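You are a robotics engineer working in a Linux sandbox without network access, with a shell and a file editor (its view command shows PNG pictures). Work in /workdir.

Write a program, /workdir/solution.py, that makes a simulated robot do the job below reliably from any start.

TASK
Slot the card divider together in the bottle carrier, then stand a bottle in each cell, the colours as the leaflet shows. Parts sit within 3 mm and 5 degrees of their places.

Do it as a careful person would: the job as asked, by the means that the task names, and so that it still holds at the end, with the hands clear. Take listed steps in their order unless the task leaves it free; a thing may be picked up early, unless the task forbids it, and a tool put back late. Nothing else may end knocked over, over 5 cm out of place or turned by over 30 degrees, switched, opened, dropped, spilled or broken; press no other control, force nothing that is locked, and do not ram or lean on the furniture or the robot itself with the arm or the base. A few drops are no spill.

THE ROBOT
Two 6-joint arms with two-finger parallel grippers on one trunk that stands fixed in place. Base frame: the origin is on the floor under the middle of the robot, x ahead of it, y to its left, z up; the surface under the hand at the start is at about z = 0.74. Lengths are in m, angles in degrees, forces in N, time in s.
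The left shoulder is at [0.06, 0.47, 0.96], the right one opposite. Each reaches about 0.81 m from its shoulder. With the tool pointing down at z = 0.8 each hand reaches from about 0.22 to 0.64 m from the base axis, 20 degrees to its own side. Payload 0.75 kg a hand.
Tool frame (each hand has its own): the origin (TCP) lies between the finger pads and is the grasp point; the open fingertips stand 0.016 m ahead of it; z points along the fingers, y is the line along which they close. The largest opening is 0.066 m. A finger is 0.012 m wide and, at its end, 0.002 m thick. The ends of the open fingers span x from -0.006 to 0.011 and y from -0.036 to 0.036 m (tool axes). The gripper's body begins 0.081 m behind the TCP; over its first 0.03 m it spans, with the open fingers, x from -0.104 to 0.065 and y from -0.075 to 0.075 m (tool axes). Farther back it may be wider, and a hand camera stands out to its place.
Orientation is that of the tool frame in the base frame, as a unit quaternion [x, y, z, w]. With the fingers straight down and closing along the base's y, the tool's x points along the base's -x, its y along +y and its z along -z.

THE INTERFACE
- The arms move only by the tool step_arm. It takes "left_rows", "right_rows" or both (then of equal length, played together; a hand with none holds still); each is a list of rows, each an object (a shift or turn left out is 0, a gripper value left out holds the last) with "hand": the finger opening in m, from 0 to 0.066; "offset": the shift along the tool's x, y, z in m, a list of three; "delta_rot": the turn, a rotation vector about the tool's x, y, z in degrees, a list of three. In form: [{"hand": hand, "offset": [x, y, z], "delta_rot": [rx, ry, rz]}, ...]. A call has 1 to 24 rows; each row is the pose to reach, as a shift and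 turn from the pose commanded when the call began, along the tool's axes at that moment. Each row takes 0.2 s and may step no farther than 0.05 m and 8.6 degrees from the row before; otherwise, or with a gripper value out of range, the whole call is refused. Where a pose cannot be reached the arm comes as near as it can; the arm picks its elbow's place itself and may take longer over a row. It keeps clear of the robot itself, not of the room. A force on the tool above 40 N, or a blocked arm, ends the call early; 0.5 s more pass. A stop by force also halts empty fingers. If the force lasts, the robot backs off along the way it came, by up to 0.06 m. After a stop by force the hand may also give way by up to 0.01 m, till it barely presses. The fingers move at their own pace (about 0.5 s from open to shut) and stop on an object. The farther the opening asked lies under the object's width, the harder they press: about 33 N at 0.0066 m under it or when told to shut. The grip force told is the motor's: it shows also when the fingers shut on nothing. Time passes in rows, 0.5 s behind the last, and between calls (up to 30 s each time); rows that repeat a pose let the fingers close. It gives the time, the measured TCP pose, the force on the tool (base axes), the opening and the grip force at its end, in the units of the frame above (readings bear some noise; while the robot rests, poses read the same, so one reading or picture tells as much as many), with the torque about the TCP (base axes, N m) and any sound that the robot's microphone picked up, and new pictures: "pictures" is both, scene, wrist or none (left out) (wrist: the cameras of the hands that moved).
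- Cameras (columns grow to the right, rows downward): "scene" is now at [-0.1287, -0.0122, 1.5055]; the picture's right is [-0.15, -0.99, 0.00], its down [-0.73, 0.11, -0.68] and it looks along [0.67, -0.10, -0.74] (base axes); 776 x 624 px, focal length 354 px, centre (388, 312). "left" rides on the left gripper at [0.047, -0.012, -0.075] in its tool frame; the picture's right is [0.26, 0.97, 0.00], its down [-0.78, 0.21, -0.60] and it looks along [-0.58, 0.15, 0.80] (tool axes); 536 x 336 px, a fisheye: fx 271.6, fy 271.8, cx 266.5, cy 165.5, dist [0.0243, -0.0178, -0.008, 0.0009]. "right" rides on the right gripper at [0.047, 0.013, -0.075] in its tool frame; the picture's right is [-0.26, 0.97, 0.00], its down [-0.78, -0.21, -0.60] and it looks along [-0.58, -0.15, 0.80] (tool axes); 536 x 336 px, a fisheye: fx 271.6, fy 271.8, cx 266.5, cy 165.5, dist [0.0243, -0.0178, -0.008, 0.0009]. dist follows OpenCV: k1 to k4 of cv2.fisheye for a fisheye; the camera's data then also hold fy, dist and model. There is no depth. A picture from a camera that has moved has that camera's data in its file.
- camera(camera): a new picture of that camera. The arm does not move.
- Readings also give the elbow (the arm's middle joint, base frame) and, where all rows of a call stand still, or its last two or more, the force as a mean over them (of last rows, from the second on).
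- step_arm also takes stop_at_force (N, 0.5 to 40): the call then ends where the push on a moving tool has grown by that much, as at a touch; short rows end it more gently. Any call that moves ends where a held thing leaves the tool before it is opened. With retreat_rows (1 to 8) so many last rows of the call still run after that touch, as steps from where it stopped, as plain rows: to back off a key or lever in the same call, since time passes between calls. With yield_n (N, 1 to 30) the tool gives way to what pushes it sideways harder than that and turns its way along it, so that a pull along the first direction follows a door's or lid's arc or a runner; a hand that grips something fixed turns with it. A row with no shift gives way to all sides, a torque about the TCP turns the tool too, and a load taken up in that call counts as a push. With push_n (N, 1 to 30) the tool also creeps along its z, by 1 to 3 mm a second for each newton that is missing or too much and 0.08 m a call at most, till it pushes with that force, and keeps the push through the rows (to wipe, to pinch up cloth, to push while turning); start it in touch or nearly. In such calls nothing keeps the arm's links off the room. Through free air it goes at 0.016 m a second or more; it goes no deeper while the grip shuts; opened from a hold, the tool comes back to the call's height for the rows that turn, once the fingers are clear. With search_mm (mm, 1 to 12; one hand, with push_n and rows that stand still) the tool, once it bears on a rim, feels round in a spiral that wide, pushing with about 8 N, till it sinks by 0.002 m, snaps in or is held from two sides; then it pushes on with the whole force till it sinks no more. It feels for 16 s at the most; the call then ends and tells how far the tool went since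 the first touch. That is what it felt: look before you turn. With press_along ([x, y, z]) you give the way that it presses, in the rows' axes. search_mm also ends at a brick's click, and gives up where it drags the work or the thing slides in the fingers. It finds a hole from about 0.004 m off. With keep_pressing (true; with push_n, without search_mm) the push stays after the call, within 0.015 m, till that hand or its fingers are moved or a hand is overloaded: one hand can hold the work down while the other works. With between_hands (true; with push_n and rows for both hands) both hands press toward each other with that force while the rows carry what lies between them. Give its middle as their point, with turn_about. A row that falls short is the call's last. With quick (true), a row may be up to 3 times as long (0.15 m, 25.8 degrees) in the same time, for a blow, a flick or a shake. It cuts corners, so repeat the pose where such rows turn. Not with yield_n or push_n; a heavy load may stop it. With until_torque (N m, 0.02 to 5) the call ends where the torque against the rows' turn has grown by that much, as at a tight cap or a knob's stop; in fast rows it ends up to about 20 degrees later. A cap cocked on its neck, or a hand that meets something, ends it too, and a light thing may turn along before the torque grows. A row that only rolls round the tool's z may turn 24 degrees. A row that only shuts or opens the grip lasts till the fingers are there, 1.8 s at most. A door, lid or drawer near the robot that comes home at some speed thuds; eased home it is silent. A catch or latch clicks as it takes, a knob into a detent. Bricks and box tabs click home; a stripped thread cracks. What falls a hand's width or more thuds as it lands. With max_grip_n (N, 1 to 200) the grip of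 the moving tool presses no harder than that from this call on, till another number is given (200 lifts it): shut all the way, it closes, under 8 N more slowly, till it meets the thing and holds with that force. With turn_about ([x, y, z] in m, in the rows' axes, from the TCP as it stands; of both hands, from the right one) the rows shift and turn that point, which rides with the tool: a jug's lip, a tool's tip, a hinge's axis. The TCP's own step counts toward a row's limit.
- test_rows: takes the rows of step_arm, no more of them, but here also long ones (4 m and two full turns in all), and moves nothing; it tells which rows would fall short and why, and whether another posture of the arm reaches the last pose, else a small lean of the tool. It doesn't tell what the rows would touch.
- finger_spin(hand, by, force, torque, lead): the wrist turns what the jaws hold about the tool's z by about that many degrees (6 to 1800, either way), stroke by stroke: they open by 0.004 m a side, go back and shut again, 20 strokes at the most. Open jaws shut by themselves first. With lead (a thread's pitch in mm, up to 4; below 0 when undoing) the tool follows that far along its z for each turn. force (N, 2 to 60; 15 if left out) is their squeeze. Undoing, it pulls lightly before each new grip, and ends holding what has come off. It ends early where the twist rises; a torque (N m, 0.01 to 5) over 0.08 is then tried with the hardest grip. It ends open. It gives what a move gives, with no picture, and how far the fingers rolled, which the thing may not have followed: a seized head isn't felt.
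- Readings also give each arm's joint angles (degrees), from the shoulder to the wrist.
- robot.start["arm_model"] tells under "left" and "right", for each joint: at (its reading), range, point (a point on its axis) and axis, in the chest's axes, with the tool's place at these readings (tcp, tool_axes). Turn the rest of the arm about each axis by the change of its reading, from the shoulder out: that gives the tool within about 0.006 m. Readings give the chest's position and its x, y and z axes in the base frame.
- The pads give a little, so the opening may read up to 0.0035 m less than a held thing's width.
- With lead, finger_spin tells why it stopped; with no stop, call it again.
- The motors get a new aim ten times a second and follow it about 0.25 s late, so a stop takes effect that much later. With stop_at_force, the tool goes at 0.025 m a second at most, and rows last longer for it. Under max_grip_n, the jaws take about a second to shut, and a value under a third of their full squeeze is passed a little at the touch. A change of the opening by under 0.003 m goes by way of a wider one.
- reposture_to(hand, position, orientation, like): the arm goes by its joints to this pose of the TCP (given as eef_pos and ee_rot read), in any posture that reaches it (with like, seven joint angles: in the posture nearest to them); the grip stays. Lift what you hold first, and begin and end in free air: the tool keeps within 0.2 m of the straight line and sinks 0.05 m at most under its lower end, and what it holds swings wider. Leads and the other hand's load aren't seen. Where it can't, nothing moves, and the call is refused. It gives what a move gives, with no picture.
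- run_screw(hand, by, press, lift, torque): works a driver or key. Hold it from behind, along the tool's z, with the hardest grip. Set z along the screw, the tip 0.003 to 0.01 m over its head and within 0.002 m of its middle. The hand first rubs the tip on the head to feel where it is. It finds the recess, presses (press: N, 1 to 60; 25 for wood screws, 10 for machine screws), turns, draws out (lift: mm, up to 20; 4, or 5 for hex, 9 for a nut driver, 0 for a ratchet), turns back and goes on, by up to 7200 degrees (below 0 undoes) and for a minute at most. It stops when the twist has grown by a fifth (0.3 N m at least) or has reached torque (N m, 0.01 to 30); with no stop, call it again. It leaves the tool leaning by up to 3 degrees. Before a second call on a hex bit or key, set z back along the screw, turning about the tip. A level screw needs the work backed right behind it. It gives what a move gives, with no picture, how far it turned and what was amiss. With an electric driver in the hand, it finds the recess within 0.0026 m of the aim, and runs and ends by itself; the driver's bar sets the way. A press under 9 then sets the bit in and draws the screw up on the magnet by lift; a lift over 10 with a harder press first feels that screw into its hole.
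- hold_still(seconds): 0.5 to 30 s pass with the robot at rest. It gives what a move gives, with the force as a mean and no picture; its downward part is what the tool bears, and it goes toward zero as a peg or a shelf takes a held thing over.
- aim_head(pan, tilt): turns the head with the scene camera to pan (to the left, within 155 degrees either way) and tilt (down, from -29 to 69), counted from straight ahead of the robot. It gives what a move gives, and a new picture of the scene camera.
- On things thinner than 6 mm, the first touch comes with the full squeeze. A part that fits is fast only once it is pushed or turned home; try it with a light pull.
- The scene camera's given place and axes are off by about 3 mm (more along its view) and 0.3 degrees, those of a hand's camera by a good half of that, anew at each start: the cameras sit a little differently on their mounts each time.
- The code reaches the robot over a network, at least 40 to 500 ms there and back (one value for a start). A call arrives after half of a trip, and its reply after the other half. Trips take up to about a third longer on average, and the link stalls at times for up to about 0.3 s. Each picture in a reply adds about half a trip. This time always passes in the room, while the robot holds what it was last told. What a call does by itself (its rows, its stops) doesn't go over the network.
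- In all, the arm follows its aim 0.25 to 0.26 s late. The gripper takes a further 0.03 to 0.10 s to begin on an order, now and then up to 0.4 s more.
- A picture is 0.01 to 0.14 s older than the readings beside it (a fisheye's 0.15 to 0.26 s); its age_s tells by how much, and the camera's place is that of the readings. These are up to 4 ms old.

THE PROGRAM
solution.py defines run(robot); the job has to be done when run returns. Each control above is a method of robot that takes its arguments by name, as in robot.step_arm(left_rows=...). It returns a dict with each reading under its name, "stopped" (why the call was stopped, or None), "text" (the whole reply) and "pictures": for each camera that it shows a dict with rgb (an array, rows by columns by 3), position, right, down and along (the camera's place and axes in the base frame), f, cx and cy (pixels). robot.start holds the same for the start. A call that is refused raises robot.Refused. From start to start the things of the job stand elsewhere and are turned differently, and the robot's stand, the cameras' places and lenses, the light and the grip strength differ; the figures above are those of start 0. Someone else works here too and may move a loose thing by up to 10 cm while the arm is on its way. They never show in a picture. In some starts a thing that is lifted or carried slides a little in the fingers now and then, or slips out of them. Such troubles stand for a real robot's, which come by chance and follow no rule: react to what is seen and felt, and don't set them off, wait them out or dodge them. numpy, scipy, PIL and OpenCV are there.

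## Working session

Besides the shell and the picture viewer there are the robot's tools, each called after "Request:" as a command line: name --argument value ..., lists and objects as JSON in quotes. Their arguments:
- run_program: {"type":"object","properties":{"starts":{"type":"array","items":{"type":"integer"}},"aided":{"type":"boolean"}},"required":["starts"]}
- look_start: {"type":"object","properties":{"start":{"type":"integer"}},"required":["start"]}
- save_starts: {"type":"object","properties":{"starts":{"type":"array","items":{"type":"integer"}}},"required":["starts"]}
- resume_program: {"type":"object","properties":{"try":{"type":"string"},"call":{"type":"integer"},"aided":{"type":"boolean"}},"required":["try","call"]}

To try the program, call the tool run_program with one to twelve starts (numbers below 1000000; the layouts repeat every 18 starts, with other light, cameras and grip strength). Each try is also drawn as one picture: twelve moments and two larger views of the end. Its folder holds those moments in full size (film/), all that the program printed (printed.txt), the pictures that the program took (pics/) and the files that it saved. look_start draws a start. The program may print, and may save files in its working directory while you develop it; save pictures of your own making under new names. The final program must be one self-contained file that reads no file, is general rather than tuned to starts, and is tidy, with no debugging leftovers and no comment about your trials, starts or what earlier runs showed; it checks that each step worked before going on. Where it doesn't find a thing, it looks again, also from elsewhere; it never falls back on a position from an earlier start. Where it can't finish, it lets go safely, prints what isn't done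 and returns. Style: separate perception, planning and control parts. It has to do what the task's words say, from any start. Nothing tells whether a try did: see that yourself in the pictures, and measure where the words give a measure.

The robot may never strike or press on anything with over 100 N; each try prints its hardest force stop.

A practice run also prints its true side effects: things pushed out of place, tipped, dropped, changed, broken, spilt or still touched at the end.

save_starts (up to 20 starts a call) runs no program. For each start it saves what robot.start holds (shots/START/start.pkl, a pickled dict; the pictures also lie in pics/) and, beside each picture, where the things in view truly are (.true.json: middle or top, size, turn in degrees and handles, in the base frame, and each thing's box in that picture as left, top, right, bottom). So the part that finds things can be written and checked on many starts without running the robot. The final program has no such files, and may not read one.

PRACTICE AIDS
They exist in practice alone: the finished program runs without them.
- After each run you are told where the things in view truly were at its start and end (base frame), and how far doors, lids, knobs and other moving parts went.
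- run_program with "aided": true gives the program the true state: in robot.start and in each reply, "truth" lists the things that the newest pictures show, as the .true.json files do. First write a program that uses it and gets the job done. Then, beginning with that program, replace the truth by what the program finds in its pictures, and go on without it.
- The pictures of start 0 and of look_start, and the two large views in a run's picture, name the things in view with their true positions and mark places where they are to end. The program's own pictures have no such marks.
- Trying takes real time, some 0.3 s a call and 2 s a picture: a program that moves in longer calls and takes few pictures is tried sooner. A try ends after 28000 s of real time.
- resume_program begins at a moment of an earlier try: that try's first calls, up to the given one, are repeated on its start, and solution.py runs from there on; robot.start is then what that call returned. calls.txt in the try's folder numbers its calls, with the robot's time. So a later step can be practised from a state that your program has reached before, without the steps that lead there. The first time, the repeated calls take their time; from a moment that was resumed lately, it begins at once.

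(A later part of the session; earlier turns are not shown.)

Request:
run_program --starts '[300,302,303,304,305,306,307]' --aided true

```text
start 300: the program ran to its end; ended at 497 s after 216 calls; force stops 0; side effects: none; picture: runs/027_start300/film.png
truly, at the start (base frame, m): long divider strip middle [0.59, 0.18, 0.781], turned -90.0 degrees; short divider strip middle [0.45, 0.1, 0.781], turned 0.0 degrees; short divider strip middle [0.45, 0.17, 0.781], turned 0.0 degrees; short divider strip middle [0.45, 0.24, 0.781], turned 0.0 degrees; miniature bottle middle [0.318, -0.138, 0.809], turned 109.0 degrees; miniature bottle middle [0.469, -0.487, 0.809], turned 38.0 degrees; miniature bottle middle [0.332, -0.494, 0.809], turned -61.0 degrees; miniature bottle middle [0.421, -0.262, 0.809], turned 146.0 degrees; miniature bottle middle [0.453, -0.374, 0.809], turned -11.0 degrees; miniature bottle middle [0.596, -0.232, 0.809], turned -65.0 degrees; miniature bottle middle [0.601, -0.402, 0.809], turned -141.0 degrees; miniature bottle middle [0.607, -0.038, 0.809], turned -108.0 degrees; bottle carrier middle [0.465, -0.1, 0.769], turned -90.0 degrees
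truly, at the end (base frame, m): long divider strip middle [0.455, -0.095, 0.786], turned -77.0 degrees; short divider strip middle [0.45, 0.1, 0.781], turned 0.0 degrees; short divider strip middle [0.45, 0.17, 0.781], turned 0.0 degrees; short divider strip middle [0.45, 0.24, 0.781], turned 0.0 degrees; miniature bottle middle [0.318, -0.138, 0.809], turned 109.0 degrees; miniature bottle middle [0.469, -0.487, 0.809], turned 38.0 degrees; miniature bottle middle [0.332, -0.494, 0.809], turned -61.0 degrees; miniature bottle middle [0.421, -0.262, 0.809], turned 146.0 degrees; miniature bottle middle [0.453, -0.374, 0.809], turned -11.0 degrees; miniature bottle middle [0.596, -0.232, 0.809], turned -65.0 degrees; miniature bottle middle [0.601, -0.402, 0.809], turned -141.0 degrees; miniature bottle middle [0.607, -0.038, 0.809], turned -108.0 degrees; leaflet middle [0.801, -0.074, 0.873], turned -90.0 degrees; bottle carrier middle [0.465, -0.1, 0.769], turned -90.0 degrees; notebook middle [0.78, 0.45, 0.746], turned -98.0 degrees
Trouble: the left arm stopped: dev drop.
Trouble: no way to fill the long grooves.
Trouble: no way to fill the long grooves.
Trouble: no way to fill the long grooves.
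Trouble: no way to fill the long grooves.
Trouble: no way to fill the long grooves.

start 302: the program ran to its end; ended at 840 s after 360 calls; force stops 0; side effects: none; picture: runs/027_start302/film.png
truly, at the start (base frame, m): long divider strip middle [0.59, 0.38, 0.781], turned -90.0 degrees; short divider strip middle [0.45, 0.3, 0.781], turned 0.0 degrees; short divider strip middle [0.45, 0.37, 0.781], turned 0.0 degrees; short divider strip middle [0.45, 0.44, 0.781], turned 0.0 degrees; miniature bottle middle [0.337, -0.144, 0.809], turned -52.0 degrees; miniature bottle middle [0.451, -0.34, 0.809], turned 89.0 degrees; miniature bottle middle [0.306, 0.089, 0.809], turned 36.0 degrees; miniature bottle middle [0.519, -0.109, 0.809], turned -94.0 degrees; miniature bottle middle [0.597, 0.024, 0.809], turned -89.0 degrees; miniature bottle middle [0.246, -0.223, 0.809], turned 91.0 degrees; miniature bottle middle [0.684, -0.221, 0.809], turned 92.0 degrees; miniature bottle middle [0.583, -0.219, 0.809], turned -16.0 degrees; bottle carrier middle [0.465, 0.1, 0.769], turned -90.0 degrees
truly, at the end (base frame, m): long divider strip middle [0.467, 0.099, 0.787], turned 90.0 degrees; short divider strip middle [0.466, 0.149, 0.787], turned -179.0 degrees; short divider strip middle [0.467, 0.099, 0.787], turned 1.0 degrees; short divider strip middle [0.467, 0.049, 0.787], turned 180.0 degrees; miniature bottle middle [0.337, -0.144, 0.809], turned -52.0 degrees; miniature bottle middle [0.451, -0.34, 0.809], turned 89.0 degrees; miniature bottle middle [0.306, 0.089, 0.809], turned 36.0 degrees; miniature bottle middle [0.519, -0.109, 0.809], turned -94.0 degrees; miniature bottle middle [0.597, 0.024, 0.809], turned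 -89.0 degrees; miniature bottle middle [0.246, -0.223, 0.809], turned 91.0 degrees; miniature bottle middle [0.684, -0.221, 0.809], turned 92.0 degrees; miniature bottle middle [0.583, -0.219, 0.809], turned -16.0 degrees; bottle carrier middle [0.467, 0.099, 0.769], turned -90.0 degrees; leaflet middle [0.756, 0.202, 0.873], turned -92.0 degrees
Trouble: the left arm stopped: dev drop.
Trouble: the left arm stopped: dev drop.
DIVIDER OK

start 303: the program ran to its end; ended at 1503 s after 601 calls; force stops 0; side effects: cross strip is still touched; picture: runs/027_start303/film.png
truly, at the start (base frame, m): long divider strip middle [0.69, 0.28, 0.781], turned -90.0 degrees; short divider strip middle [0.55, 0.2, 0.781], turned 0.0 degrees; short divider strip middle [0.55, 0.27, 0.781], turned 0.0 degrees; short divider strip middle [0.55, 0.34, 0.781], turned 0.0 degrees; miniature bottle middle [0.624, -0.464, 0.809], turned 99.0 degrees; miniature bottle middle [0.635, -0.232, 0.809], turned -171.0 degrees; miniature bottle middle [0.354, -0.246, 0.809], turned -6.0 degrees; miniature bottle middle [0.363, -0.348, 0.809], turned 115.0 degrees; miniature bottle middle [0.699, -0.051, 0.809], turned -17.0 degrees; miniature bottle middle [0.534, -0.223, 0.809], turned 54.0 degrees; miniature bottle middle [0.362, -0.114, 0.809], turned 116.0 degrees; miniature bottle middle [0.735, 0.127, 0.809], turned 161.0 degrees; bottle carrier middle [0.565, 0.0, 0.769], turned -90.0 degrees
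truly, at the end (base frame, m): long divider strip middle [0.565, -0.002, 0.812], turned -90.0 degrees; short divider strip middle [0.57, 0.0, 0.854], turned 0.0 degrees; short divider strip middle [0.55, 0.27, 0.781], turned 0.0 degrees; short divider strip middle [0.55, 0.34, 0.781], turned 0.0 degrees; miniature bottle middle [0.624, -0.464, 0.809], turned 99.0 degrees; miniature bottle middle [0.635, -0.232, 0.809], turned -171.0 degrees; miniature bottle middle [0.354, -0.246, 0.809], turned -6.0 degrees; miniature bottle middle [0.363, -0.348, 0.809], turned 115.0 degrees; miniature bottle middle [0.699, -0.051, 0.809], turned -17.0 degrees; miniature bottle middle [0.534, -0.223, 0.809], turned 54.0 degrees; miniature bottle middle [0.362, -0.114, 0.809], turned 116.0 degrees; miniature bottle middle [0.735, 0.127, 0.809], turned 161.0 degrees; bottle carrier middle [0.566, -0.001, 0.769], turned -91.0 degrees; leaflet middle [0.897, -0.075, 0.873], turned -89.0 degrees
Trouble: the left arm stopped: dev drop.
Trouble: no part found for the left slot.
Trouble: no part found for the left slot.
Trouble: the left arm stopped: stopped in row 12 (left hand): the held thing left the tool; the commanded pose is now the measured one.
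Trouble: the left hand missed the long strip.
Trouble: the left arm stopped: dev drop.
Trouble: the right hand missed the short strip.
Trouble: the short strip is blocked on its way into the middle slot.
Trouble: the short strip is blocked on its way into the middle slot.
Trouble: the short strip is blocked on its way into the middle slot.
Trouble: the short strip is blocked on its way into the middle slot.

start 304: the program ran to its end; ended at 626 s after 284 calls; force stops 0; side effects: none; picture: runs/027_start304/film.png
truly, at the start (base frame, m): long divider strip middle [0.59, 0.28, 0.781], turned -90.0 degrees; short divider strip middle [0.45, 0.2, 0.781], turned 0.0 degrees; short divider strip middle [0.45, 0.27, 0.781], turned 0.0 degrees; short divider strip middle [0.45, 0.34, 0.781], turned 0.0 degrees; miniature bottle middle [0.577, 0.08, 0.809], turned 77.0 degrees; miniature bottle middle [0.546, -0.503, 0.809], turned -25.0 degrees; miniature bottle middle [0.452, -0.551, 0.809], turned -74.0 degrees; miniature bottle middle [0.642, -0.195, 0.809], turned 69.0 degrees; miniature bottle middle [0.56, -0.253, 0.809], turned -34.0 degrees; miniature bottle middle [0.383, -0.254, 0.809], turned 126.0 degrees; miniature bottle middle [0.237, -0.274, 0.809], turned -14.0 degrees; miniature bottle middle [0.624, -0.065, 0.809], turned 20.0 degrees; bottle carrier middle [0.465, 0.0, 0.769], turned -90.0 degrees
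truly, at the end (base frame, m): long divider strip middle [0.467, -0.001, 0.787], turned -90.0 degrees; short divider strip middle [0.467, -0.001, 0.787], turned 0.0 degrees; short divider strip middle [0.467, -0.05, 0.787], turned 0.0 degrees; short divider strip middle [0.467, 0.049, 0.787], turned -180.0 degrees; miniature bottle middle [0.577, 0.08, 0.809], turned 77.0 degrees; miniature bottle middle [0.546, -0.503, 0.809], turned -25.0 degrees; miniature bottle middle [0.452, -0.551, 0.809], turned -74.0 degrees; miniature bottle middle [0.642, -0.195, 0.809], turned 69.0 degrees; miniature bottle middle [0.56, -0.253, 0.809], turned -34.0 degrees; miniature bottle middle [0.383, -0.254, 0.809], turned 126.0 degrees; miniature bottle middle [0.237, -0.274, 0.809], turned -14.0 degrees; miniature bottle middle [0.624, -0.065, 0.809], turned 20.0 degrees; bottle carrier middle [0.467, -0.001, 0.769], turned -90.0 degrees; leaflet middle [0.795, 0.005, 0.873], turned -93.0 degrees
Trouble: the left arm stopped: dev drop.
Trouble: the left arm stopped: dev drop.
DIVIDER OK

start 305: the program ran to its end; ended at 757 s after 382 calls; force stops 0; side effects: none; picture: runs/027_start305/film.png
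truly, at the start (base frame, m): long divider strip middle [0.64, 0.28, 0.781], turned -90.0 degrees; short divider strip middle [0.5, 0.2, 0.781], turned 0.0 degrees; short divider strip middle [0.5, 0.27, 0.781], turned 0.0 degrees; short divider strip middle [0.5, 0.34, 0.781], turned 0.0 degrees; miniature bottle middle [0.649, -0.026, 0.809], turned -48.0 degrees; miniature bottle middle [0.624, -0.476, 0.809], turned -143.0 degrees; miniature bottle middle [0.357, -0.009, 0.809], turned 47.0 degrees; miniature bottle middle [0.496, -0.294, 0.809], turned 13.0 degrees; miniature bottle middle [0.598, -0.314, 0.809], turned 173.0 degrees; miniature bottle middle [0.546, -0.199, 0.809], turned 113.0 degrees; miniature bottle middle [0.341, -0.31, 0.809], turned 108.0 degrees; miniature bottle middle [0.647, 0.052, 0.809], turned -17.0 degrees; bottle carrier middle [0.515, 0.0, 0.769], turned -90.0 degrees
truly, at the end (base frame, m): long divider strip middle [0.513, 0.002, 0.787], turned 89.0 degrees; short divider strip middle [0.513, 0.002, 0.787], turned -1.0 degrees; short divider strip middle [0.512, -0.048, 0.787], turned -1.0 degrees; short divider strip middle [0.514, 0.052, 0.787], turned 179.0 degrees; miniature bottle middle [0.649, -0.026, 0.809], turned -48.0 degrees; miniature bottle middle [0.624, -0.476, 0.809], turned -143.0 degrees; miniature bottle middle [0.268, -0.088, 0.809], turned 28.0 degrees; miniature bottle middle [0.496, -0.294, 0.809], turned 13.0 degrees; miniature bottle middle [0.598, -0.314, 0.809], turned 173.0 degrees; miniature bottle middle [0.546, -0.199, 0.809], turned 113.0 degrees; miniature bottle middle [0.341, -0.31, 0.809], turned 108.0 degrees; miniature bottle middle [0.647, 0.052, 0.809], turned -17.0 degrees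; bottle carrier middle [0.513, 0.002, 0.769], turned -91.0 degrees; leaflet middle [0.825, 0.038, 0.873], turned -95.0 degrees
Trouble: the left arm stopped: dev drop.
Trouble: the left hand missed the long strip.
Trouble: the left arm stopped: dev drop.
Trouble: the left arm stopped: dev drop.
DIVIDER OK

start 306: the program ran to its end; ended at 1200 s after 512 calls; force stops 0; side effects: none; picture: runs/027_start306/film.png
truly, at the start (base frame, m): long divider strip middle [0.59, 0.28, 0.781], turned -90.0 degrees; short divider strip middle [0.45, 0.2, 0.781], turned 0.0 degrees; short divider strip middle [0.45, 0.27, 0.781], turned 0.0 degrees; short divider strip middle [0.45, 0.34, 0.781], turned 0.0 degrees; miniature bottle middle [0.623, -0.017, 0.809], turned 0.0 degrees; miniature bottle middle [0.443, -0.308, 0.809], turned -84.0 degrees; miniature bottle middle [0.475, -0.397, 0.809], turned -82.0 degrees; miniature bottle middle [0.536, -0.238, 0.809], turned -70.0 degrees; miniature bottle middle [0.635, -0.168, 0.809], turned 117.0 degrees; miniature bottle middle [0.262, -0.214, 0.809], turned 23.0 degrees; miniature bottle middle [0.356, -0.423, 0.809], turned -129.0 degrees; miniature bottle middle [0.292, -0.337, 0.809], turned 124.0 degrees; bottle carrier middle [0.465, 0.0, 0.769], turned -90.0 degrees
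truly, at the end (base frame, m): long divider strip middle [0.466, -0.001, 0.787], turned -90.0 degrees; short divider strip middle [0.451, 0.0, 0.83], turned 0.0 degrees; short divider strip middle [0.45, 0.27, 0.781], turned 0.0 degrees; short divider strip middle [0.45, 0.34, 0.781], turned 0.0 degrees; miniature bottle middle [0.623, -0.017, 0.809], turned 0.0 degrees; miniature bottle middle [0.443, -0.308, 0.809], turned -84.0 degrees; miniature bottle middle [0.475, -0.397, 0.809], turned -82.0 degrees; miniature bottle middle [0.536, -0.238, 0.809], turned -70.0 degrees; miniature bottle middle [0.635, -0.168, 0.809], turned 117.0 degrees; miniature bottle middle [0.262, -0.214, 0.809], turned 23.0 degrees; miniature bottle middle [0.356, -0.423, 0.809], turned -129.0 degrees; miniature bottle middle [0.292, -0.337, 0.809], turned 124.0 degrees; bottle carrier middle [0.465, -0.001, 0.769], turned -90.0 degrees; leaflet middle [0.795, -0.004, 0.873], turned -89.0 degrees
Trouble: the left arm stopped: dev drop.
Trouble: the left arm stopped: dev drop.
Trouble: no part found for the left slot.
Trouble: no way to fill the middle slot.
Trouble: no part found for the left slot.
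Trouble: no part found for the left slot.
Trouble: no part found for the left slot.

start 307: the program ran to its end; ended at 841 s after 392 calls; force stops 0; side effects: none; picture: runs/027_start307/film.png
truly, at the start (base frame, m): long divider strip middle [0.59, 0.28, 0.781], turned -90.0 degrees; short divider strip middle [0.45, 0.2, 0.781], turned 0.0 degrees; short divider strip middle [0.45, 0.27, 0.781], turned 0.0 degrees; short divider strip middle [0.45, 0.34, 0.781], turned 0.0 degrees; miniature bottle middle [0.588, -0.142, 0.809], turned -107.0 degrees; miniature bottle middle [0.33, -0.125, 0.809], turned -29.0 degrees; miniature bottle middle [0.419, -0.223, 0.809], turned 77.0 degrees; miniature bottle middle [0.596, -0.074, 0.809], turned -4.0 degrees; miniature bottle middle [0.384, -0.506, 0.809], turned -108.0 degrees; miniature bottle middle [0.4, -0.383, 0.809], turned 31.0 degrees; miniature bottle middle [0.54, -0.284, 0.809], turned 173.0 degrees; miniature bottle middle [0.498, -0.191, 0.809], turned 0.0 degrees; bottle carrier middle [0.465, 0.0, 0.769], turned -90.0 degrees; leaflet middle [0.77, 0.066, 0.873], turned -82.0 degrees
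truly, at the end (base frame, m): long divider strip middle [0.466, -0.001, 0.787], turned -90.0 degrees; short divider strip middle [0.562, -0.009, 0.773], turned 56.0 degrees; short divider strip middle [0.467, -0.001, 0.787], turned 0.0 degrees; short divider strip middle [0.466, -0.051, 0.787], turned 0.0 degrees; miniature bottle middle [0.588, -0.142, 0.809], turned -107.0 degrees; miniature bottle middle [0.33, -0.125, 0.809], turned -29.0 degrees; miniature bottle middle [0.419, -0.223, 0.809], turned 77.0 degrees; miniature bottle middle [0.596, -0.074, 0.809], turned -4.0 degrees; miniature bottle middle [0.384, -0.506, 0.809], turned -108.0 degrees; miniature bottle middle [0.4, -0.383, 0.809], turned 31.0 degrees; miniature bottle middle [0.54, -0.284, 0.809], turned 173.0 degrees; miniature bottle middle [0.498, -0.191, 0.809], turned 0.0 degrees; bottle carrier middle [0.467, -0.001, 0.769], turned -90.0 degrees; leaflet middle [0.77, 0.066, 0.873], turned -82.0 degrees
Trouble: the left arm stopped: dev drop.
Trouble: the left arm stopped: dev drop.
Trouble: no way to fill the left slot.
Trouble: no way to fill the left slot.
Trouble: no way to fill the left slot.
Trouble: no way to fill the left slot.
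Trouble: no way to fill the left slot.
Trouble: no way to fill the left slot.
```

```bash
cd /workdir; ls; ls runs | tail -30; wc -l src/*; awk 'length>120 {print FILENAME": "FNR}' src/*.py; diff -r /tmp/src_022 src | head -400
```

```text
dev
pics
runs
shots
solution.py
src
start0
022_start200
022_start201
022_start202
022_start203
022_start204
022_start205
022_start206
022_start207
022_start208
022_start209
022_start210
022_start211
023_start205
024_start205
025_start205
026_start300
026_start301
026_start302
026_start303
026_start304
026_start305
026_start306
026_start307
027_start300
027_start302
027_start303
027_start304
027_start305
027_start306
027_start307
   241 src/a_geometry.py
    79 src/b_shapes.py
   417 src/c_fit.py
   394 src/d_survey.py
   504 src/e_plan.py
   143 src/f_arm.py
   352 src/g_skills.py
   193 src/h_job.py
  2323 total
src/d_survey.py: 229
diff -r /tmp/src_022/c_fit.py src/c_fit.py
101a102
>         self.washed_out = rgb.max(2) > 240
diff -r /tmp/src_022/d_survey.py src/d_survey.py
7c7
< GRID = 0.002
---
> GRID, VOXEL = 2 * MM, 5 * MM
134,138c134,138
< def has_room(thing, others, doubt=8 * MM):
<     """Whether the thing could be where its pose says without reaching into one of the others."""
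<     balls = load_balls(thing.kind, thing.pose)
<     solid = [other for other in others if other.kind not in ("mat", "stand")]
<     return Room(solid, level=0).clearance(np.r_[balls[:, :3], [thing.top]], np.r_[balls[:, 3], 0.01] - doubt) > 0
---
> def has_room(thing, others, doubt=8 * MM, share=1.0):
>     """Whether the thing, or that share of it, could be where its pose says without reaching into one of the others."""
>     balls = np.r_[load_balls(thing.kind, thing.pose), [[*thing.top, 0.01]]]
>     room = Room([other for other in others if other.kind not in ("mat", "stand")], level=0)
>     return np.mean(room.clearance(balls[:, None, :3], balls[:, 3:] - doubt) > 0) >= share
174a175,190
> def card_volume(views, others):
>     """The points over the table that show as brown from nearly wherever they are seen, and are in no known part."""
>     (x0, y0), (x1, y1) = WORK_AREA
>     points = np.mgrid[x0:x1:VOXEL, y0:y1:VOXEL, TABLE + MM:TABLE + 0.16:VOXEL].reshape(3, -1).T
>     browns = [view.colours @ TINTS["brown"] > 0.2 * (view.colours.mean(2) + 0.05) for view in views]
>     brown = np.array([at_pixels(image & view.lens.mask(view.opening), view.project(points))
>                       for view, image in zip(views, browns)])
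>     known = Room([other for other in others if other.kind not in ("carrier", "mat", "stand")], level=0)
>     kept = brown.sum(0) >= 2
>     kept[kept] = known.clearance(points[kept, None], 7 * MM) > 0
>     points, brown = points[kept], brown[:, kept]
>     seen = np.array([view.sees(points, others) for view in views])
>     unsure = np.array([at_pixels(view.washed_out, view.project(points)) for view in views])
>     return points[(seen & brown).sum(0) >= np.maximum(4 * (seen & ~brown & ~unsure).sum(0), 2)]
> 
> 
176,184c192,217
<     """Strips that lie both ways round on what may be card, or are perched on edge, at several heights."""
<     strips, from_middle = [], pose(-STRIP_HEIGHT / 2 * Z)
<     for height in (0.003, 0.018, 0.038, 0.058):
<         perched = Thing(kind, on_table(0, 0, height=height))
<         strips += Level(views, perched.top[2], others).matches(perched, 36, 3)
<         flat = Thing(kind, perched.pose @ pose(rotation=rot(X, np.pi / 2)))
<         strips += [Thing(kind, match.pose @ inverse(from_middle) @ pose(rotation=rot(Y, turn)) @ from_middle)
<                    for match in Level(views, TABLE + height, others).matches(flat, 24, 3) for turn in (0, np.pi)]
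<     return strips
---
>     """Strips that fit into the volume of card at any slant, each with its slots all ways round."""
>     points, random = card_volume(views, others), np.random.default_rng(0)
>     if not len(points):
>         return []
>     volume, face = KDTree(points), np.mgrid[-1:1:7j, 0:1, -1:1:4j].reshape(3, -1).T * (SIZE[kind] / 2 - 3 * MM)
> 
>     def outside(twists):
>         turns = Rotation.from_rotvec(twists[..., 3:].reshape(-1, 3)).as_matrix()
>         spots = twists[..., :3].reshape(-1, 1, 3) + face @ np.swapaxes(turns, 1, 2)
>         distances = volume.query(spots, distance_upper_bound=3 * VOXEL)[0]
>         return np.minimum(distances, 3 * VOXEL).mean(1).reshape(twists.shape[:-1])
> 
>     def best(twists, count, distance):
>         twists, chosen = twists[np.argsort(outside(twists))], []
>         while len(twists) and len(chosen) < count:
>             chosen.append(twists[0])
>             twists = twists[np.linalg.norm(twists[:, :2] - twists[0, :2], axis=1) > distance]
>         return np.array(chosen)
> 
>     twists = best(np.c_[random.choice(points, 40000), Rotation.random(40000, random).as_rotvec()], 100, 0.01)
>     for size in np.geomspace(1, 0.1, 20):
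>         steps = size * random.normal(size=(len(twists), 30, 6)) * np.repeat([0.012, 12 * DEG], 3)
>         steps[:, 0] = 0
>         twists += steps[np.arange(len(twists)), outside(twists[:, None] + steps).argmin(1)]
>     ways = pose(rotation=rot(Y, np.arange(0, 360, 180 if kind == "long" else 90) * DEG)) @ pose(-STRIP_HEIGHT / 2 * Z)
>     return [Thing(kind, twisted(way, twist, np.zeros(3))) for twist in best(twists, 10, 0.04) for way in ways]
196c229
<             if near and has_room(thing, others, 2 * shift):
---
>             if near and (has_room(thing, others, 2 * shift) if kind == "bottle" else has_room(thing, others, share=0.6)):
diff -r /tmp/src_022/e_plan.py src/e_plan.py
247a248,256
> def presses_on(kind):
>     """As grasps_for: the fingertips just over a lying strip, at its middle or, for the sake of reach, near its edge."""
>     x, z, azimuths, tilts = np.mgrid[-1:2, -1:2, 0:360:30, 10:71:15].reshape(4, -1)
>     aside = np.c_[x, 0 * x, z] * (SIZE[kind] / 2 - 0.016)
>     face = pose(aside + [0, -OVER_CARD, STRIP_HEIGHT / 2], rot(X, np.pi / 2))
>     return (face @ pose(rotation=tool_rotation(azimuths * DEG, tilts * DEG)) @ pose(-FINGERTIP),
>             (tilts / 30) ** 2 + 100 * np.linalg.norm(aside, axis=1))
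> 
> 
313,314c322,323
<     """One or two legs that bring the thing to the goal, or None. Between two legs a strip goes from hand to hand and
<     a bottle stands on one of the spots. `held` is the station of a hand that has the thing already."""
---
>     """The legs that bring the thing to the goal, or None. Between two legs a strip goes from hand to hand and a
>     bottle stands on one of the spots. `held` is the station of a hand that has the thing already."""
316c325,327
<         return plan_rescue(chains, thing, others, held)
---
>         rescue = plan_rescue(chains, thing, others, held)
>         onward = rescue and plan_move(chains, replace(thing, fallen=False), goal, others, spots, rescue[1].start)
>         return onward and [rescue[0], *onward]
374a386,417
> 
> 
> def slides(strip, others):
>     """The poses to which a lying strip can slide without running into anything; first those that are near, have room
>     round them and lie toward the robot."""
>     normal = strip.pose[:3, 1] * np.copysign(1, strip.pose[2, 1])
>     sinking = Z * (TABLE + SIZE[strip.kind][1] / 2 - strip.middle[2])
>     flattening = unit(np.cross(normal, Z)) * np.arccos(min(normal[2], 1))
>     balls, rated = load_balls(strip.kind, np.eye(4)), []
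>     for length, azimuth in itertools.product((0.05, 0.08, 0.12, 0.17, 0.23), np.arange(24) * 15 * DEG):
>         twist = np.r_[rot(Z, azimuth) @ X * length + sinking, flattening]
>         poses = [twisted(strip.pose, share * twist, strip.middle) for share in np.linspace(0, 1, 12)]
>         centres = np.array([carry(T, balls[:, :3]) for T in poses])
>         gaps = np.transpose([Room([other], level=0).clearance(centres, balls[:, 3]) for other in others])
>         in_area = ((centres[-1, :, :2] > WORK_AREA[0]) & (centres[-1, :, :2] < WORK_AREA[1])).all()
>         if in_area and gaps[-1].min() > 0 and (gaps > np.minimum(gaps[0], 0) - MM).all():
>             rated.append((length + twist[0] / 2 - 3 * min(gaps[-1].min(), 0.03), poses[-1]))
>     return [T for _, T in sorted(rated, key=lambda pair: pair[0])]
> 
> 
> def plan_drag(chains, strip, others):
>     """The leg by which a hand draws a lying strip over the table to where it can be picked up; or None."""
>     def stations(chain, T):
>         return find_stations(chain, strip.kind, ways_round(strip.kind, T), presses_on(strip.kind), Room(others),
>                              OPENING_INSIDE[strip.kind], RISES[1])
> 
>     starts = {chain: stations(chain, strip.pose) for chain in chains}
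>     for goal in slides(strip, others) if any(starts.values()) else ():
>         legs = [leg for chain in chains if starts[chain] for leg in all_legs(starts[chain], stations(chain, goal))]
>         if legs and total(plan_rescue(chains, replace(strip, pose=goal), others)) < 20:
>             return min(legs, key=lambda leg: leg.cost)
>     return None
diff -r /tmp/src_022/g_skills.py src/g_skills.py
150c150,151
< def take(rig, thing, station):
---
> def reach_for(rig, thing, station):
>     """Come down to just over a thing, looking at it on the way. Gives the arm, and the `way` that close_on takes."""
153c154,155
<     rig.look([arm], [thing], [loose_play(thing, 5 * MM, 2 * DEG)], [thing])
---
>     # A hand that leans for a fallen part may look past it from up here.
>     rig.look([arm], [thing], [loose_play(thing, 5 * MM, 2 * DEG)], [] if thing.fallen else [thing])
155a158,173
>     return arm, way
> 
> 
> def drag(rig, strip, leg):
>     """Press the fingertips on a lying strip, draw it over the table, and see that it has come along."""
>     arm, way = reach_for(rig, strip, leg.start)
>     start, end = (T @ shifted(leg.start.grasp, 2 * OVER_CARD * Y) for T in (strip.pose @ way, leg.end.pose))
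>     arm.glide(start, end, step=4 * MM)
>     strip.pose = shifted(leg.end.pose, (arm.pose[:3, 3] - end[:3, 3]) * [1, 1, 0])
>     arm.rise(RISES[-1])
>     arm.grip(WIDE_OPEN)
>     rig.look([arm], [strip], [loose_play(strip, 8 * MM, 6 * DEG)], [strip])
> 
> 
> def take(rig, thing, station):
>     arm, way = reach_for(rig, thing, station)
diff -r /tmp/src_022/h_job.py src/h_job.py
20c20
<         # The part that a hand last went for, and the station at which it did.
---
>         # The part that a hand last went for and, if that was to take it, the station at which it did.
86a87,98
>     def draw_clear(self):
>         """Draw a strip that lies where no hand can pick it up to a better place. Whether there was a way."""
>         place = self.table.open_places[0]
>         for part in self.table.loose:
>             if part.fallen and part.kind in STRIPS and place.takes(part) and part is not self.part:
>                 leg = plan_drag([arm.chain for arm in self.rig.arms], part, self.table.things(part))
>                 if leg:
>                     self.part, self.source = part, None
>                     drag(self.rig, part, leg)
>                     return True
>         return False
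> 
93a106,108
>         rescue_failed = self.source and self.part.fallen
>         if not load and (plan is None or rescue_failed) and self.draw_clear():
>             return
```

```bash
cd /workdir; cat src/g_skills.py src/h_job.py
```

```text
# ======================================================================================================================
# Control: both arms and the cameras
# ======================================================================================================================

class Rig:
    """Moves the arms among the things and past each other, and looks with the cameras."""

    def __init__(self, robot, table):
        self.robot, self.table = robot, table
        self.arms = [Arm(robot, side) for side in SIDES]
        self.surveyed = False

    def arm_at(self, station):
        return next(arm for arm in self.arms if arm.chain is station.chain)

    def other(self, arm):
        return next(other for other in self.arms if other is not arm)

    def room(self, arm):
        """Till all parts are found, a bottle may stand anywhere."""
        level = TABLE if self.surveyed else TABLE + BOTTLE_HEIGHT
        return Room(self.table.things(arm.load), self.other(arm).balls(), level)

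    def route(self, arm, goal):
        balls = arm.tool_balls() if arm.load else np.r_[arm.tool_balls(), hand_balls(WIDE_OPEN)]
        upright = bool(arm.load) and arm.load.kind == "bottle"
        path = plan_route(arm.chain, arm.q, goal, balls, self.room(arm), upright)
        return plan_route(arm.chain, arm.q, goal, balls, self.room(arm)) if path is None and upright else path

    def travel(self, arm, goal, right_of_way=True):
        """Bring the arm to a posture, an empty hand wide open; with right of way the other arm is parked if need be."""
        path = self.route(arm, goal)
        if path is None and right_of_way:
            self.park(self.other(arm))
            path = self.route(arm, goal)
        if path is None:
            raise Trouble(f"the {arm.side} arm has no free way")
        arm.follow(path, None if arm.load else WIDE_OPEN)

    def park(self, arm, right_of_way=False):
        goal = parked(arm.chain, arm.q)
        if travel(arm.q, goal) > 5 * DEG:
            self.travel(arm, goal, right_of_way)

    def approach(self, station):
        """Clear the station of the other arm and go to its top."""
        arm = self.arm_at(station)
        other = self.other(arm)
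        if not other.load and Room([], other.balls(), level=0).clearance(*station.swept(WIDE_OPEN)).min() < 0.025:
            self.park(other, right_of_way=True)
        self.travel(arm, station.joints[-1], not other.load)
        return arm

    def scene_view(self):
        picture = self.robot.camera(camera="scene")["pictures"]["scene"]
        centres, radii = joined([arm.balls() for arm in self.arms])
        return View(picture["rgb"], Lens(picture), frame_of(picture), self.table.things(), (centres, radii + 0.01))

    def hand_views(self, arms):
        reply = self.robot.hold_still(seconds=0.5)
        for arm in self.arms:
            arm.chain.slack = np.eye(4)
            arm.note(reply)
        return [View(self.robot.camera(camera=arm.side)["pictures"][arm.side]["rgb"], arm.calibration.lens,
                     arm.calibration.camera_pose(arm.q, arm.chain.errors), self.table.things(),
                     self.other(arm).balls(), arm.opening) for arm in arms]

    def look(self, arms, things, plays=(), sought=()):
        """Take a picture with each arm's camera and bring the things, the loads and the arms into line with them."""
        views, holders = self.hand_views(arms), [arm for arm in arms if arm.load]
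        expected = [view.pose for view in views]
        own = [arm.calibration.play(arm.q, [view, arm.load] if arm.load else [view]) for arm, view in zip(arms, views)]
        things, plays = [*(arm.load for arm in holders), *things], [*own, *plays, *(a.load_play() for a in holders)]
        others, carrier = self.table.things(), self.table.carrier
        if not locate(views, things, plays, others, sought):
            raise NotSeen("not seen where expected: " + " or ".join(thing.name for thing in sought))
        for arm, view, T, play in zip(arms, views, expected, own):
            if carrier in things and support([view], carrier, others) > 0.7:
                arm.calibration.learn(arm.q, T, view.pose, play)
            arm.calibration.pin(arm.q, view.pose)
        for arm in holders:
            by_the_cap = arm.load.kind == "bottle" and not arm.load.fallen
            if by_the_cap and len(views) > 1 and arm.load.pose[2, 3] > TABLE + STRIP_HEIGHT:
                find_swing(views, arm.load, self.table.things(arm.load))
            arm.in_hand = inverse(arm.pose) @ arm.load.pose
        return views


# ======================================================================================================================
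# Control: skills
# ======================================================================================================================

RIM = SIZE["carrier"][2] - FLOOR
END_PLAY = 0.5 * MM
HOVER = 1.5 * MM
HELD_UP = 3.6 * MM
# How high over its place a load is first looked at.
FIRST_LOOK = {"long": 0.073, "short": 0.104, "bottle": 0.125}


def shut_on(arm, thing, station):
    arm.grip(0.0)
    if not arm.feels(thing):
        arm.grip(station.opening)
        raise Trouble(f"the {arm.side} hand missed the {thing.name}")


def close_on(arm, thing, way, station):
    """From just above, shut the fingers on a thing; `way` turns its frame to that in which the grasp is given.
    Gives the tool's pose before they shut."""
    grasp = station.grasp
    arm.settle(thing.pose @ way @ grasp, np.zeros(3), 1.8 * MM)
    unloaded = arm.pose
    shut_on(arm, thing, station)
    # The pads centre the thing and square it, so only its place in their plane is left over.
    offset = twist_between(inverse(grasp), inverse(arm.pose) @ thing.pose @ way, np.zeros(3))
    arm.load, arm.in_hand = thing, twisted(inverse(grasp), offset * [1, 0, 1, 0, 1, 0], np.zeros(3))
    return unloaded


def pinch_tab(arm, strip, way, station):
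    """A lying strip is too wide for the hand: run one fingertip into a slot and pinch the tab beside it."""
    frame = strip.pose @ way
    down, inward = (OVER_CARD + 3 * MM) * Y, np.sign(STRIP_HEIGHT / 2 - station.grasp[2, 3]) * 0.018 * Z
    arm.settle(frame @ station.grasp, FINGERTIP, 0.8 * MM)
    arm.glide(*(frame @ shifted(station.grasp, shift) for shift in (down, down + inward)), step=3 * MM)
    shut_on(arm, strip, station)
    arm.load, arm.in_hand = strip, inverse(arm.pose) @ frame


def check_load(arm):
    if not arm.feels(arm.load):
        raise Trouble(f"the {arm.load.name} has left the {arm.side} hand")


def draw_out(arm, unloaded):
    """Pull a strip out of its stand. It would bind there if it pushed the fingers aside, so they hold against that."""
    aim, counter = unloaded, unloaded @ inverse(arm.pose)
    for _ in range(3):
        aim = counter @ aim
        aim[2, 3] = unloaded[2, 3]
        arm.glide(aim, shifted(aim, RISES[1] * Z), step=5 * MM)
        if arm.pose[2, 3] > unloaded[2, 3] + SIZE["stand"][2] + 2 * MM:
            return
    raise Trouble(f"the {arm.load.name} binds in its stand")


def reach_for(rig, thing, station):
    """Come down to just over a thing, looking at it on the way. Gives the arm, and the `way` that close_on takes."""
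    way = inverse(thing.pose) @ station.pose
    arm = rig.approach(station)
    # A hand that leans for a fallen part may look past it from up here.
    rig.look([arm], [thing], [loose_play(thing, 5 * MM, 2 * DEG)], [] if thing.fallen else [thing])
    arm.move_over(thing.pose @ way @ station.grasp, RISES[-1], 0.035, station.opening)
    rig.look([arm], [thing], [loose_play(thing, 3 * MM, DEG)], [thing])
    return arm, way


def drag(rig, strip, leg):
    """Press the fingertips on a lying strip, draw it over the table, and see that it has come along."""
    arm, way = reach_for(rig, strip, leg.start)
    start, end = (T @ shifted(leg.start.grasp, 2 * OVER_CARD * Y) for T in (strip.pose @ way, leg.end.pose))
    arm.glide(start, end, step=4 * MM)
    strip.pose = shifted(leg.end.pose, (arm.pose[:3, 3] - end[:3, 3]) * [1, 1, 0])
    arm.rise(RISES[-1])
    arm.grip(WIDE_OPEN)
    rig.look([arm], [strip], [loose_play(strip, 8 * MM, 6 * DEG)], [strip])


def take(rig, thing, station):
    arm, way = reach_for(rig, thing, station)
    unloaded = (pinch_tab if thing.fallen and thing.kind in STRIPS else close_on)(arm, thing, way, station)
    try:
        if thing.kind in STRIPS and not thing.fallen:
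            draw_out(arm, unloaded)
        arm.rise(station.pose[2, 3] + RISES[-1] - thing.pose[2, 3])
    except Trouble:
        if thing.pose[2, 3] < station.pose[2, 3] + RISES[1]:
            arm.let_go(station.opening)
        raise
    check_load(arm)


def hand_over(rig, giving, taking):
    giver = rig.approach(giving)
    giver.move_over(giving.pose @ giving.grasp, RISES[2], 0.0)
    taker, part, way = rig.approach(taking), giver.load, inverse(giving.pose) @ taking.pose
    check_load(giver)
    rig.look([taker, giver], [], [], [part])
    taker.move_over(part.pose @ way @ taking.grasp, RISES[2], RISES[1], taking.opening)
    close_on(taker, part, way, taking)
    back, up = (0.1, 0.0) if part.fallen else (0.04, 0.03)
    part.fallen = False
    giver.let_go(giving.opening)
    giver.glide(shifted(giver.pose @ pose(-back * Z), up * Z))
    check_load(taker)


def set_down(rig, station):
    arm = rig.approach(station)
    thing = arm.load
    arm.move_over(station.pose @ station.grasp, RISES[-1], RISES[1])
    check_load(arm)
    rig.look([arm], [], [], [thing])
    arm.glide(shifted(station.pose, 6 * MM * Z) @ inverse(arm.in_hand))
    arm.glide(shifted(station.pose, -2 * MM * Z) @ inverse(arm.in_hand), step=3 * MM)
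    arm.let_go(station.opening)
    thing.pose = station.pose
    arm.rise(RISES[3])
    rig.look([arm], [thing], [sliding(thing, 3 * MM)], [thing])


def post_watcher(rig, arm, station):
    """Bring the free hand's camera to where it sees the load over its place; the arms that can look at it."""
    watcher, table = rig.other(arm), rig.table
    hovering = replace(arm.load, pose=shifted(station.pose, max(FIRST_LOOK[arm.load.kind] - 0.025, 0.08) * Z))
    goal = plan_watch(watcher.calibration, watcher.q, hovering, table.carrier, table.things(arm.load),
                      station.swept(arm.opening))
    if goal is None or rig.route(watcher, goal) is None:
        return [arm]
    rig.travel(watcher, goal, right_of_way=False)
    return [arm, watcher]


class Insertion:
    """Brings a hand's load home in the carrier. Targets are poses of the load in the carrier's frame."""

    def __init__(self, rig, station, place):
        self.rig, self.table, self.station, self.place = rig, rig.table, station, place
        self.opening = station.opening
        self.home = inverse(rig.table.carrier.pose) @ station.pose
        self.arm = rig.approach(station)
        self.part = self.arm.load
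        self.eyes = post_watcher(rig, self.arm, station)

    def tool_at(self, target):
        return self.table.in_carrier(target) @ inverse(self.arm.in_hand)

    def measure(self):
        check_load(self.arm)
        self.rig.look(self.eyes, self.table.landmarks, [self.table.carrier_play()], [self.table.carrier, self.part])

    def miss(self, target):
        """How far the ends of the load's foot are from where the target has them, along the carrier's axes."""
        foot = np.outer([-0.5, 0.5], X * SIZE[self.part.kind][0])
        return carry(inverse(self.table.carrier.pose) @ self.part.pose, foot) - carry(target, foot)

    def align(self, target):
        """In free air: look, and bring the load to the target, till a look finds it nearly there."""
        for _ in range(4):
            self.measure()
            if np.abs(self.miss(target) * [1, 1, 0.2]).max() < 4 * MM:
                return
            self.arm.glide(self.tool_at(target))
        raise Trouble(f"the {self.part.name} does not come to rest over the {self.place.name}")

    def lower(self, start, *targets):
        """Go through the targets; where the load does not get there, go back to the start and try again."""
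        allowance = np.zeros(3)
        for _ in range(4):
            self.arm.glide(*(self.tool_at(shifted(T, allowance)) for T in (start, *targets)), step=5 * MM)
            miss = self.miss(targets[-1])
            if max(np.abs(miss[:, :2]).max(), miss[:, 2].max()) < HELD_UP:
                return
            allowance[:2] -= LEARNING * miss[:, :2].mean(0).clip(-3 * MM, 3 * MM)
        raise Trouble(f"the {self.part.name} is blocked on its way into the {self.place.name}")

    def descend(self, start, *stages):
        """Lower by stages, each of which ends shortly past an edge that the load may meet."""
        for stage in stages:
            self.lower(start, *stage)
            start = stage[-1]

    def above(self, height, aside=(0, 0)):
        return shifted(self.home, [*aside, height])

    def nosing(self, depth, gap, tail=10 * MM):
        """The strip with its far corner so deep under the rim and so far from the wall, its near one higher by tail."""
        length = SIZE[self.part.kind][0]
        corner = [length / 2 + END_PLAY - gap - max(depth, 0) * tail / length, 0, RIM - depth]
        return self.home @ pose(corner, rot(Y, np.arcsin(tail / length))) @ pose(-length / 2 * X)

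    def slot_strip(self):
        """The far corner goes into its groove and up to the wall; then the near end has room to swing in."""
        poised = self.nosing(-5 * MM, 2.3 * MM)
        if self.part.kind == "short":
            over_slot = self.above(STRIP_HEIGHT + 6 * MM)
            self.align(over_slot)
            self.descend(over_slot, [self.above(STRIP_HEIGHT - 9 * MM)], [poised])
            self.measure()
        else:
            self.align(poised)
        back = -END_PLAY * self.home[:2, 0]
        self.descend(poised, [self.nosing(3 * MM, 2.3 * MM), self.nosing(6 * MM, -1.3 * MM)],
                     [self.nosing(7 * MM, -1.5 * MM, 0.0)],
                     [self.nosing(14 * MM, -1.5 * MM, 0.0), self.above(0.025, back), self.above(HOVER, back)])

    def stand_bottle(self):
        """The foot passes the divider's top a little outward, and then the lower rim along the divider."""
        x, y = self.place.offset[:2, 3]
        outward = np.array([np.sign(x) * (abs(x) > PITCH), np.sign(y)]) * MM
        poised = self.above(STRIP_HEIGHT + 0.01, 3 * outward)
        self.align(poised)
        self.descend(poised, [self.above(STRIP_HEIGHT - 7 * MM, 3 * outward)],
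                     [self.above(RIM + 8 * MM, -2.2 * outward), self.above(RIM - 7 * MM, -2.2 * outward)],
                     [self.above(HOVER + RUN_UP + 3 * MM)])

    def check_depth(self):
        self.measure()
        miss = self.miss(self.home)
        if np.abs(miss[:, :2]).max() > 7 * MM or miss[:, 2].max() > (0.022 if self.part.kind == "bottle" else 7 * MM):
            raise Trouble(f"the {self.part.name} has not gone home in the {self.place.name}")

    def release(self):
        """Let go of the load, a bottle centred just over the floor, and see how it sits."""
        arm, part, table = self.arm, self.part, self.table
        if part.kind == "bottle":
            arm.settle(self.tool_at(self.above(HOVER)), carry(arm.in_hand, 0.02 * Z), 1.1 * MM, tries=6)
        arm.let_go(self.opening)
        part.pose = table.in_carrier(self.home)
        arm.rise(RISES[3])
        arm.grip(WIDE_OPEN)
        seat = (sliding(part, 2 * MM) if part.kind == "bottle"
                else play_in(part.pose, [part], np.array([1, 1, 2]) * MM, np.array([1, 1, 0.5]) * DEG))
        riding = sliding(table.carrier, 2 * MM, 0.7 * DEG, [*table.seated, part])
        self.rig.look(self.eyes, [part, *table.landmarks], [riding, seat], [table.carrier, part])

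    def grip_again(self):
        self.arm.move_over(self.part.pose @ self.station.grasp, RISES[3], RISES[1], self.opening)
        close_on(self.arm, self.part, np.eye(4), self.station)
        if self.part.kind in STRIPS:
            self.lower(self.above(2 * HOVER), self.home)

    def carry_out(self):
        arm, part, table = self.arm, self.part, self.table
        arm.move_over(self.tool_at(self.home), RISES[-1], FIRST_LOOK[part.kind])
        if part.kind == "bottle":
            self.stand_bottle()
        else:
            self.slot_strip()
        self.check_depth()
        self.release()
        for tolerance in np.array([1.8, 1.8, 2.0, 2.2, 2.5]) * MM:
            if not table.sits_right(part, self.place, tolerance):
                self.grip_again()
                self.release()
        if not table.sits_right(part, self.place):
            raise Trouble(f"the {part.name} does not sit right in the {self.place.name}")
        table.loose.remove(part)
        self.place.part = part


# ======================================================================================================================
# Control: the job
# ======================================================================================================================

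HEAD_AIMS = [(-6, 50), (12, 46), (-22, 54)]
OVERVIEWS = {"left": [(0.42, 0.28), (0.62, 0.28), (0.62, 0.05)],
             "right": [(0.33, -0.1), (0.62, -0.14), (0.62, -0.42), (0.36, -0.42)]}
CALIBRATION_VIEWS = 5
MOST_STEPS, MOST_TROUBLES = 150, 6


class Job:
    def __init__(self, robot):
        self.robot, self.table = robot, Table()
        self.rig = Rig(robot, self.table)
        self.scene = None
        self.surveys = 0
        # The part that a hand last went for and, if that was to take it, the station at which it did.
        self.part = self.source = None

    def park_arms(self):
        for arm in self.rig.arms:
            self.rig.park(arm, right_of_way=True)

    def find_carrier(self):
        """With the arms out of the way, find the carrier in the scene camera, turning the head if need be."""
        self.park_arms()
        for pan, tilt in HEAD_AIMS:
            self.robot.aim_head(pan=pan, tilt=tilt)
            self.scene = self.rig.scene_view()
            if self.table.find_fixtures([self.scene]):
                return
        raise NotSeen("the carrier or the leaflet is not to be seen")

    def calibrate(self, arm):
        """Look at the carrier from several postures to learn how the arm truly stands."""
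        views = []
        for _ in range(2 * CALIBRATION_VIEWS):
            if len(arm.calibration.sightings) >= CALIBRATION_VIEWS:
                return views
            goal = plan_calibration_view(arm.calibration, arm.q, self.table.carrier, self.rig.room(arm))
            if goal is not None:
                self.rig.travel(arm, goal)
                views += self.rig.look([arm], self.table.landmarks, [], [self.table.carrier])
        raise Trouble(f"the {arm.side} hand's camera does not show the carrier well enough")

    def overview(self, arm):
        """Pictures of the arm's half of the table, from somewhat other places at each survey."""
        views, table = [], self.table
        aside = rot(Z, 2.4 * self.surveys) @ X * min(self.surveys, 1) * 0.05
        for x, y in OVERVIEWS[arm.side]:
            aim = aside + [x, y, TABLE + 0.06]
            goal = plan_overview(arm.calibration, arm.q, aim, table.carrier, self.rig.room(arm))
            if goal is not None:
                self.rig.travel(arm, goal)
                views += self.rig.look([arm], table.landmarks, [table.carrier_play()])
        return views

    def survey(self):
        """Find all parts with the hands' cameras, looking again from elsewhere while one is missing."""
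        table, views = self.table, []
        self.find_carrier()
        for _ in range(3):
            for arm in reversed(self.rig.arms):
                self.rig.park(self.rig.other(arm), right_of_way=True)
                views += self.calibrate(arm) + self.overview(arm)
            self.surveys += 1
            table.take_stock(views, self.scene)
            if self.surveys > 1:
                table.add_dropped(views, self.scene)
            if not table.lacking():
                self.rig.surveyed = True
                return
        raise Trouble("no part found for the " + ", ".join(place.name for place in table.lacking()))

    def holding(self):
        """The load of the hand that has one, and how that hand stands."""
        arm = next((arm for arm in self.rig.arms if arm.load), None)
        return (arm.load, Station(arm.chain, arm.load.pose, inverse(arm.in_hand), arm.q[None])) if arm else (None, None)

    def spots(self):
        things = self.table.things(self.holding()[0])
        return [spot for spot in free_spots(things) if looks_bare(self.scene, spot, things)]

    def draw_clear(self):
        """Draw a strip that lies where no hand can pick it up to a better place. Whether there was a way."""
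        place = self.table.open_places[0]
        for part in self.table.loose:
            if part.fallen and part.kind in STRIPS and place.takes(part) and part is not self.part:
                leg = plan_drag([arm.chain for arm in self.rig.arms], part, self.table.things(part))
                if leg:
                    self.part, self.source = part, None
                    drag(self.rig, part, leg)
                    return True
        return False

    def step(self):
        """Do the one thing that brings the next open place nearer to being filled."""
        rig, table = self.rig, self.table
        for arm in rig.arms:
            arm.chain.slack = np.eye(4)
        load, held = self.holding()
        plan = plan_step([arm.chain for arm in rig.arms], table, self.spots(), load, held)
        rescue_failed = self.source and self.part.fallen
        if not load and (plan is None or rescue_failed) and self.draw_clear():
            return
        if plan is None:
            raise Trouble(f"no way to fill the {table.open_places[0].name}")
        thing, place, legs = plan
        if not load:
            self.part, self.source = thing, legs[0].start
            take(rig, thing, self.source)
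        elif len(legs) == 1 and place:
            Insertion(rig, legs[0].end, place).carry_out()
        elif thing.kind == "bottle" and not thing.fallen:
            set_down(rig, legs[0].end)
        else:
            hand_over(rig, legs[0].end, legs[1].start)

    def lift_hands(self):
        for arm in self.rig.arms:
            if arm.load and not arm.feels(arm.load):
                self.table.forget(arm.load)
                arm.let_go(OPENING_INSIDE[arm.load.kind])
            lowest = arm.load.pose[2, 3] if arm.load else arm.pose[2, 3] - 0.03
            if lowest < TABLE + RISES[-1] - 0.01:
                arm.rise(TABLE + RISES[-1] - lowest)
            arm.anchor()

    def put_down(self):
        """Put a strip or a fallen part back where the hand took it; stand any other load on a free spot."""
        load, held = self.holding()
        if not load:
            return
        if held.chain is self.source.chain and (load.fallen or load.kind in STRIPS):
            set_down(self.rig, self.source)
            return
        legs = plan_aside([held.chain], self.table, load, self.spots(), held)
        if legs:
            set_down(self.rig, legs[0].end)

    def recover(self, trouble):
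        """Lift the hands clear. A bottle in hand is put down for a new grip; with empty hands all is surveyed anew."""
        self.lift_hands()
        load = self.holding()[0]
        if not load:
            self.table.forget(self.part)
            self.rig.surveyed = False
            return
        if load.kind == "bottle" and not load.fallen:
            self.put_down()
        if isinstance(trouble, NotSeen):
            self.find_carrier()

    def work(self):
        """Fill the places one by one; give up where one and the same place has seen too many troubles."""
        troubles, trouble = Counter(), Trouble()
        for _ in range(MOST_STEPS):
            places = self.table.open_places
            if not places or troubles[places[0]] > MOST_TROUBLES:
                break
            try:
                if trouble:
                    self.recover(trouble)
                trouble = None
                if self.rig.surveyed:
                    self.step()
                else:
                    self.survey()
            except (Trouble, self.robot.Refused) as error:
                print(f"Trouble: {error}.")
                trouble = error
                troubles[places[0]] += 1

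    def finish(self):
        """Put down what a hand still holds, take the hands away, and tell how far the job is done."""
        for action in (self.lift_hands, self.put_down, self.park_arms):
            try:
                action()
            except (Trouble, self.robot.Refused) as error:
                print(f"Trouble: {error}.")
        if self.table.open_places:
            print("Not done: nothing sits in the " + ", ".join(place.name for place in self.table.open_places) + ".")
        else:
            print("Done: the divider and all bottles are in place.")


def run(robot):
    job = Job(robot)
    job.work()
    job.finish()
```

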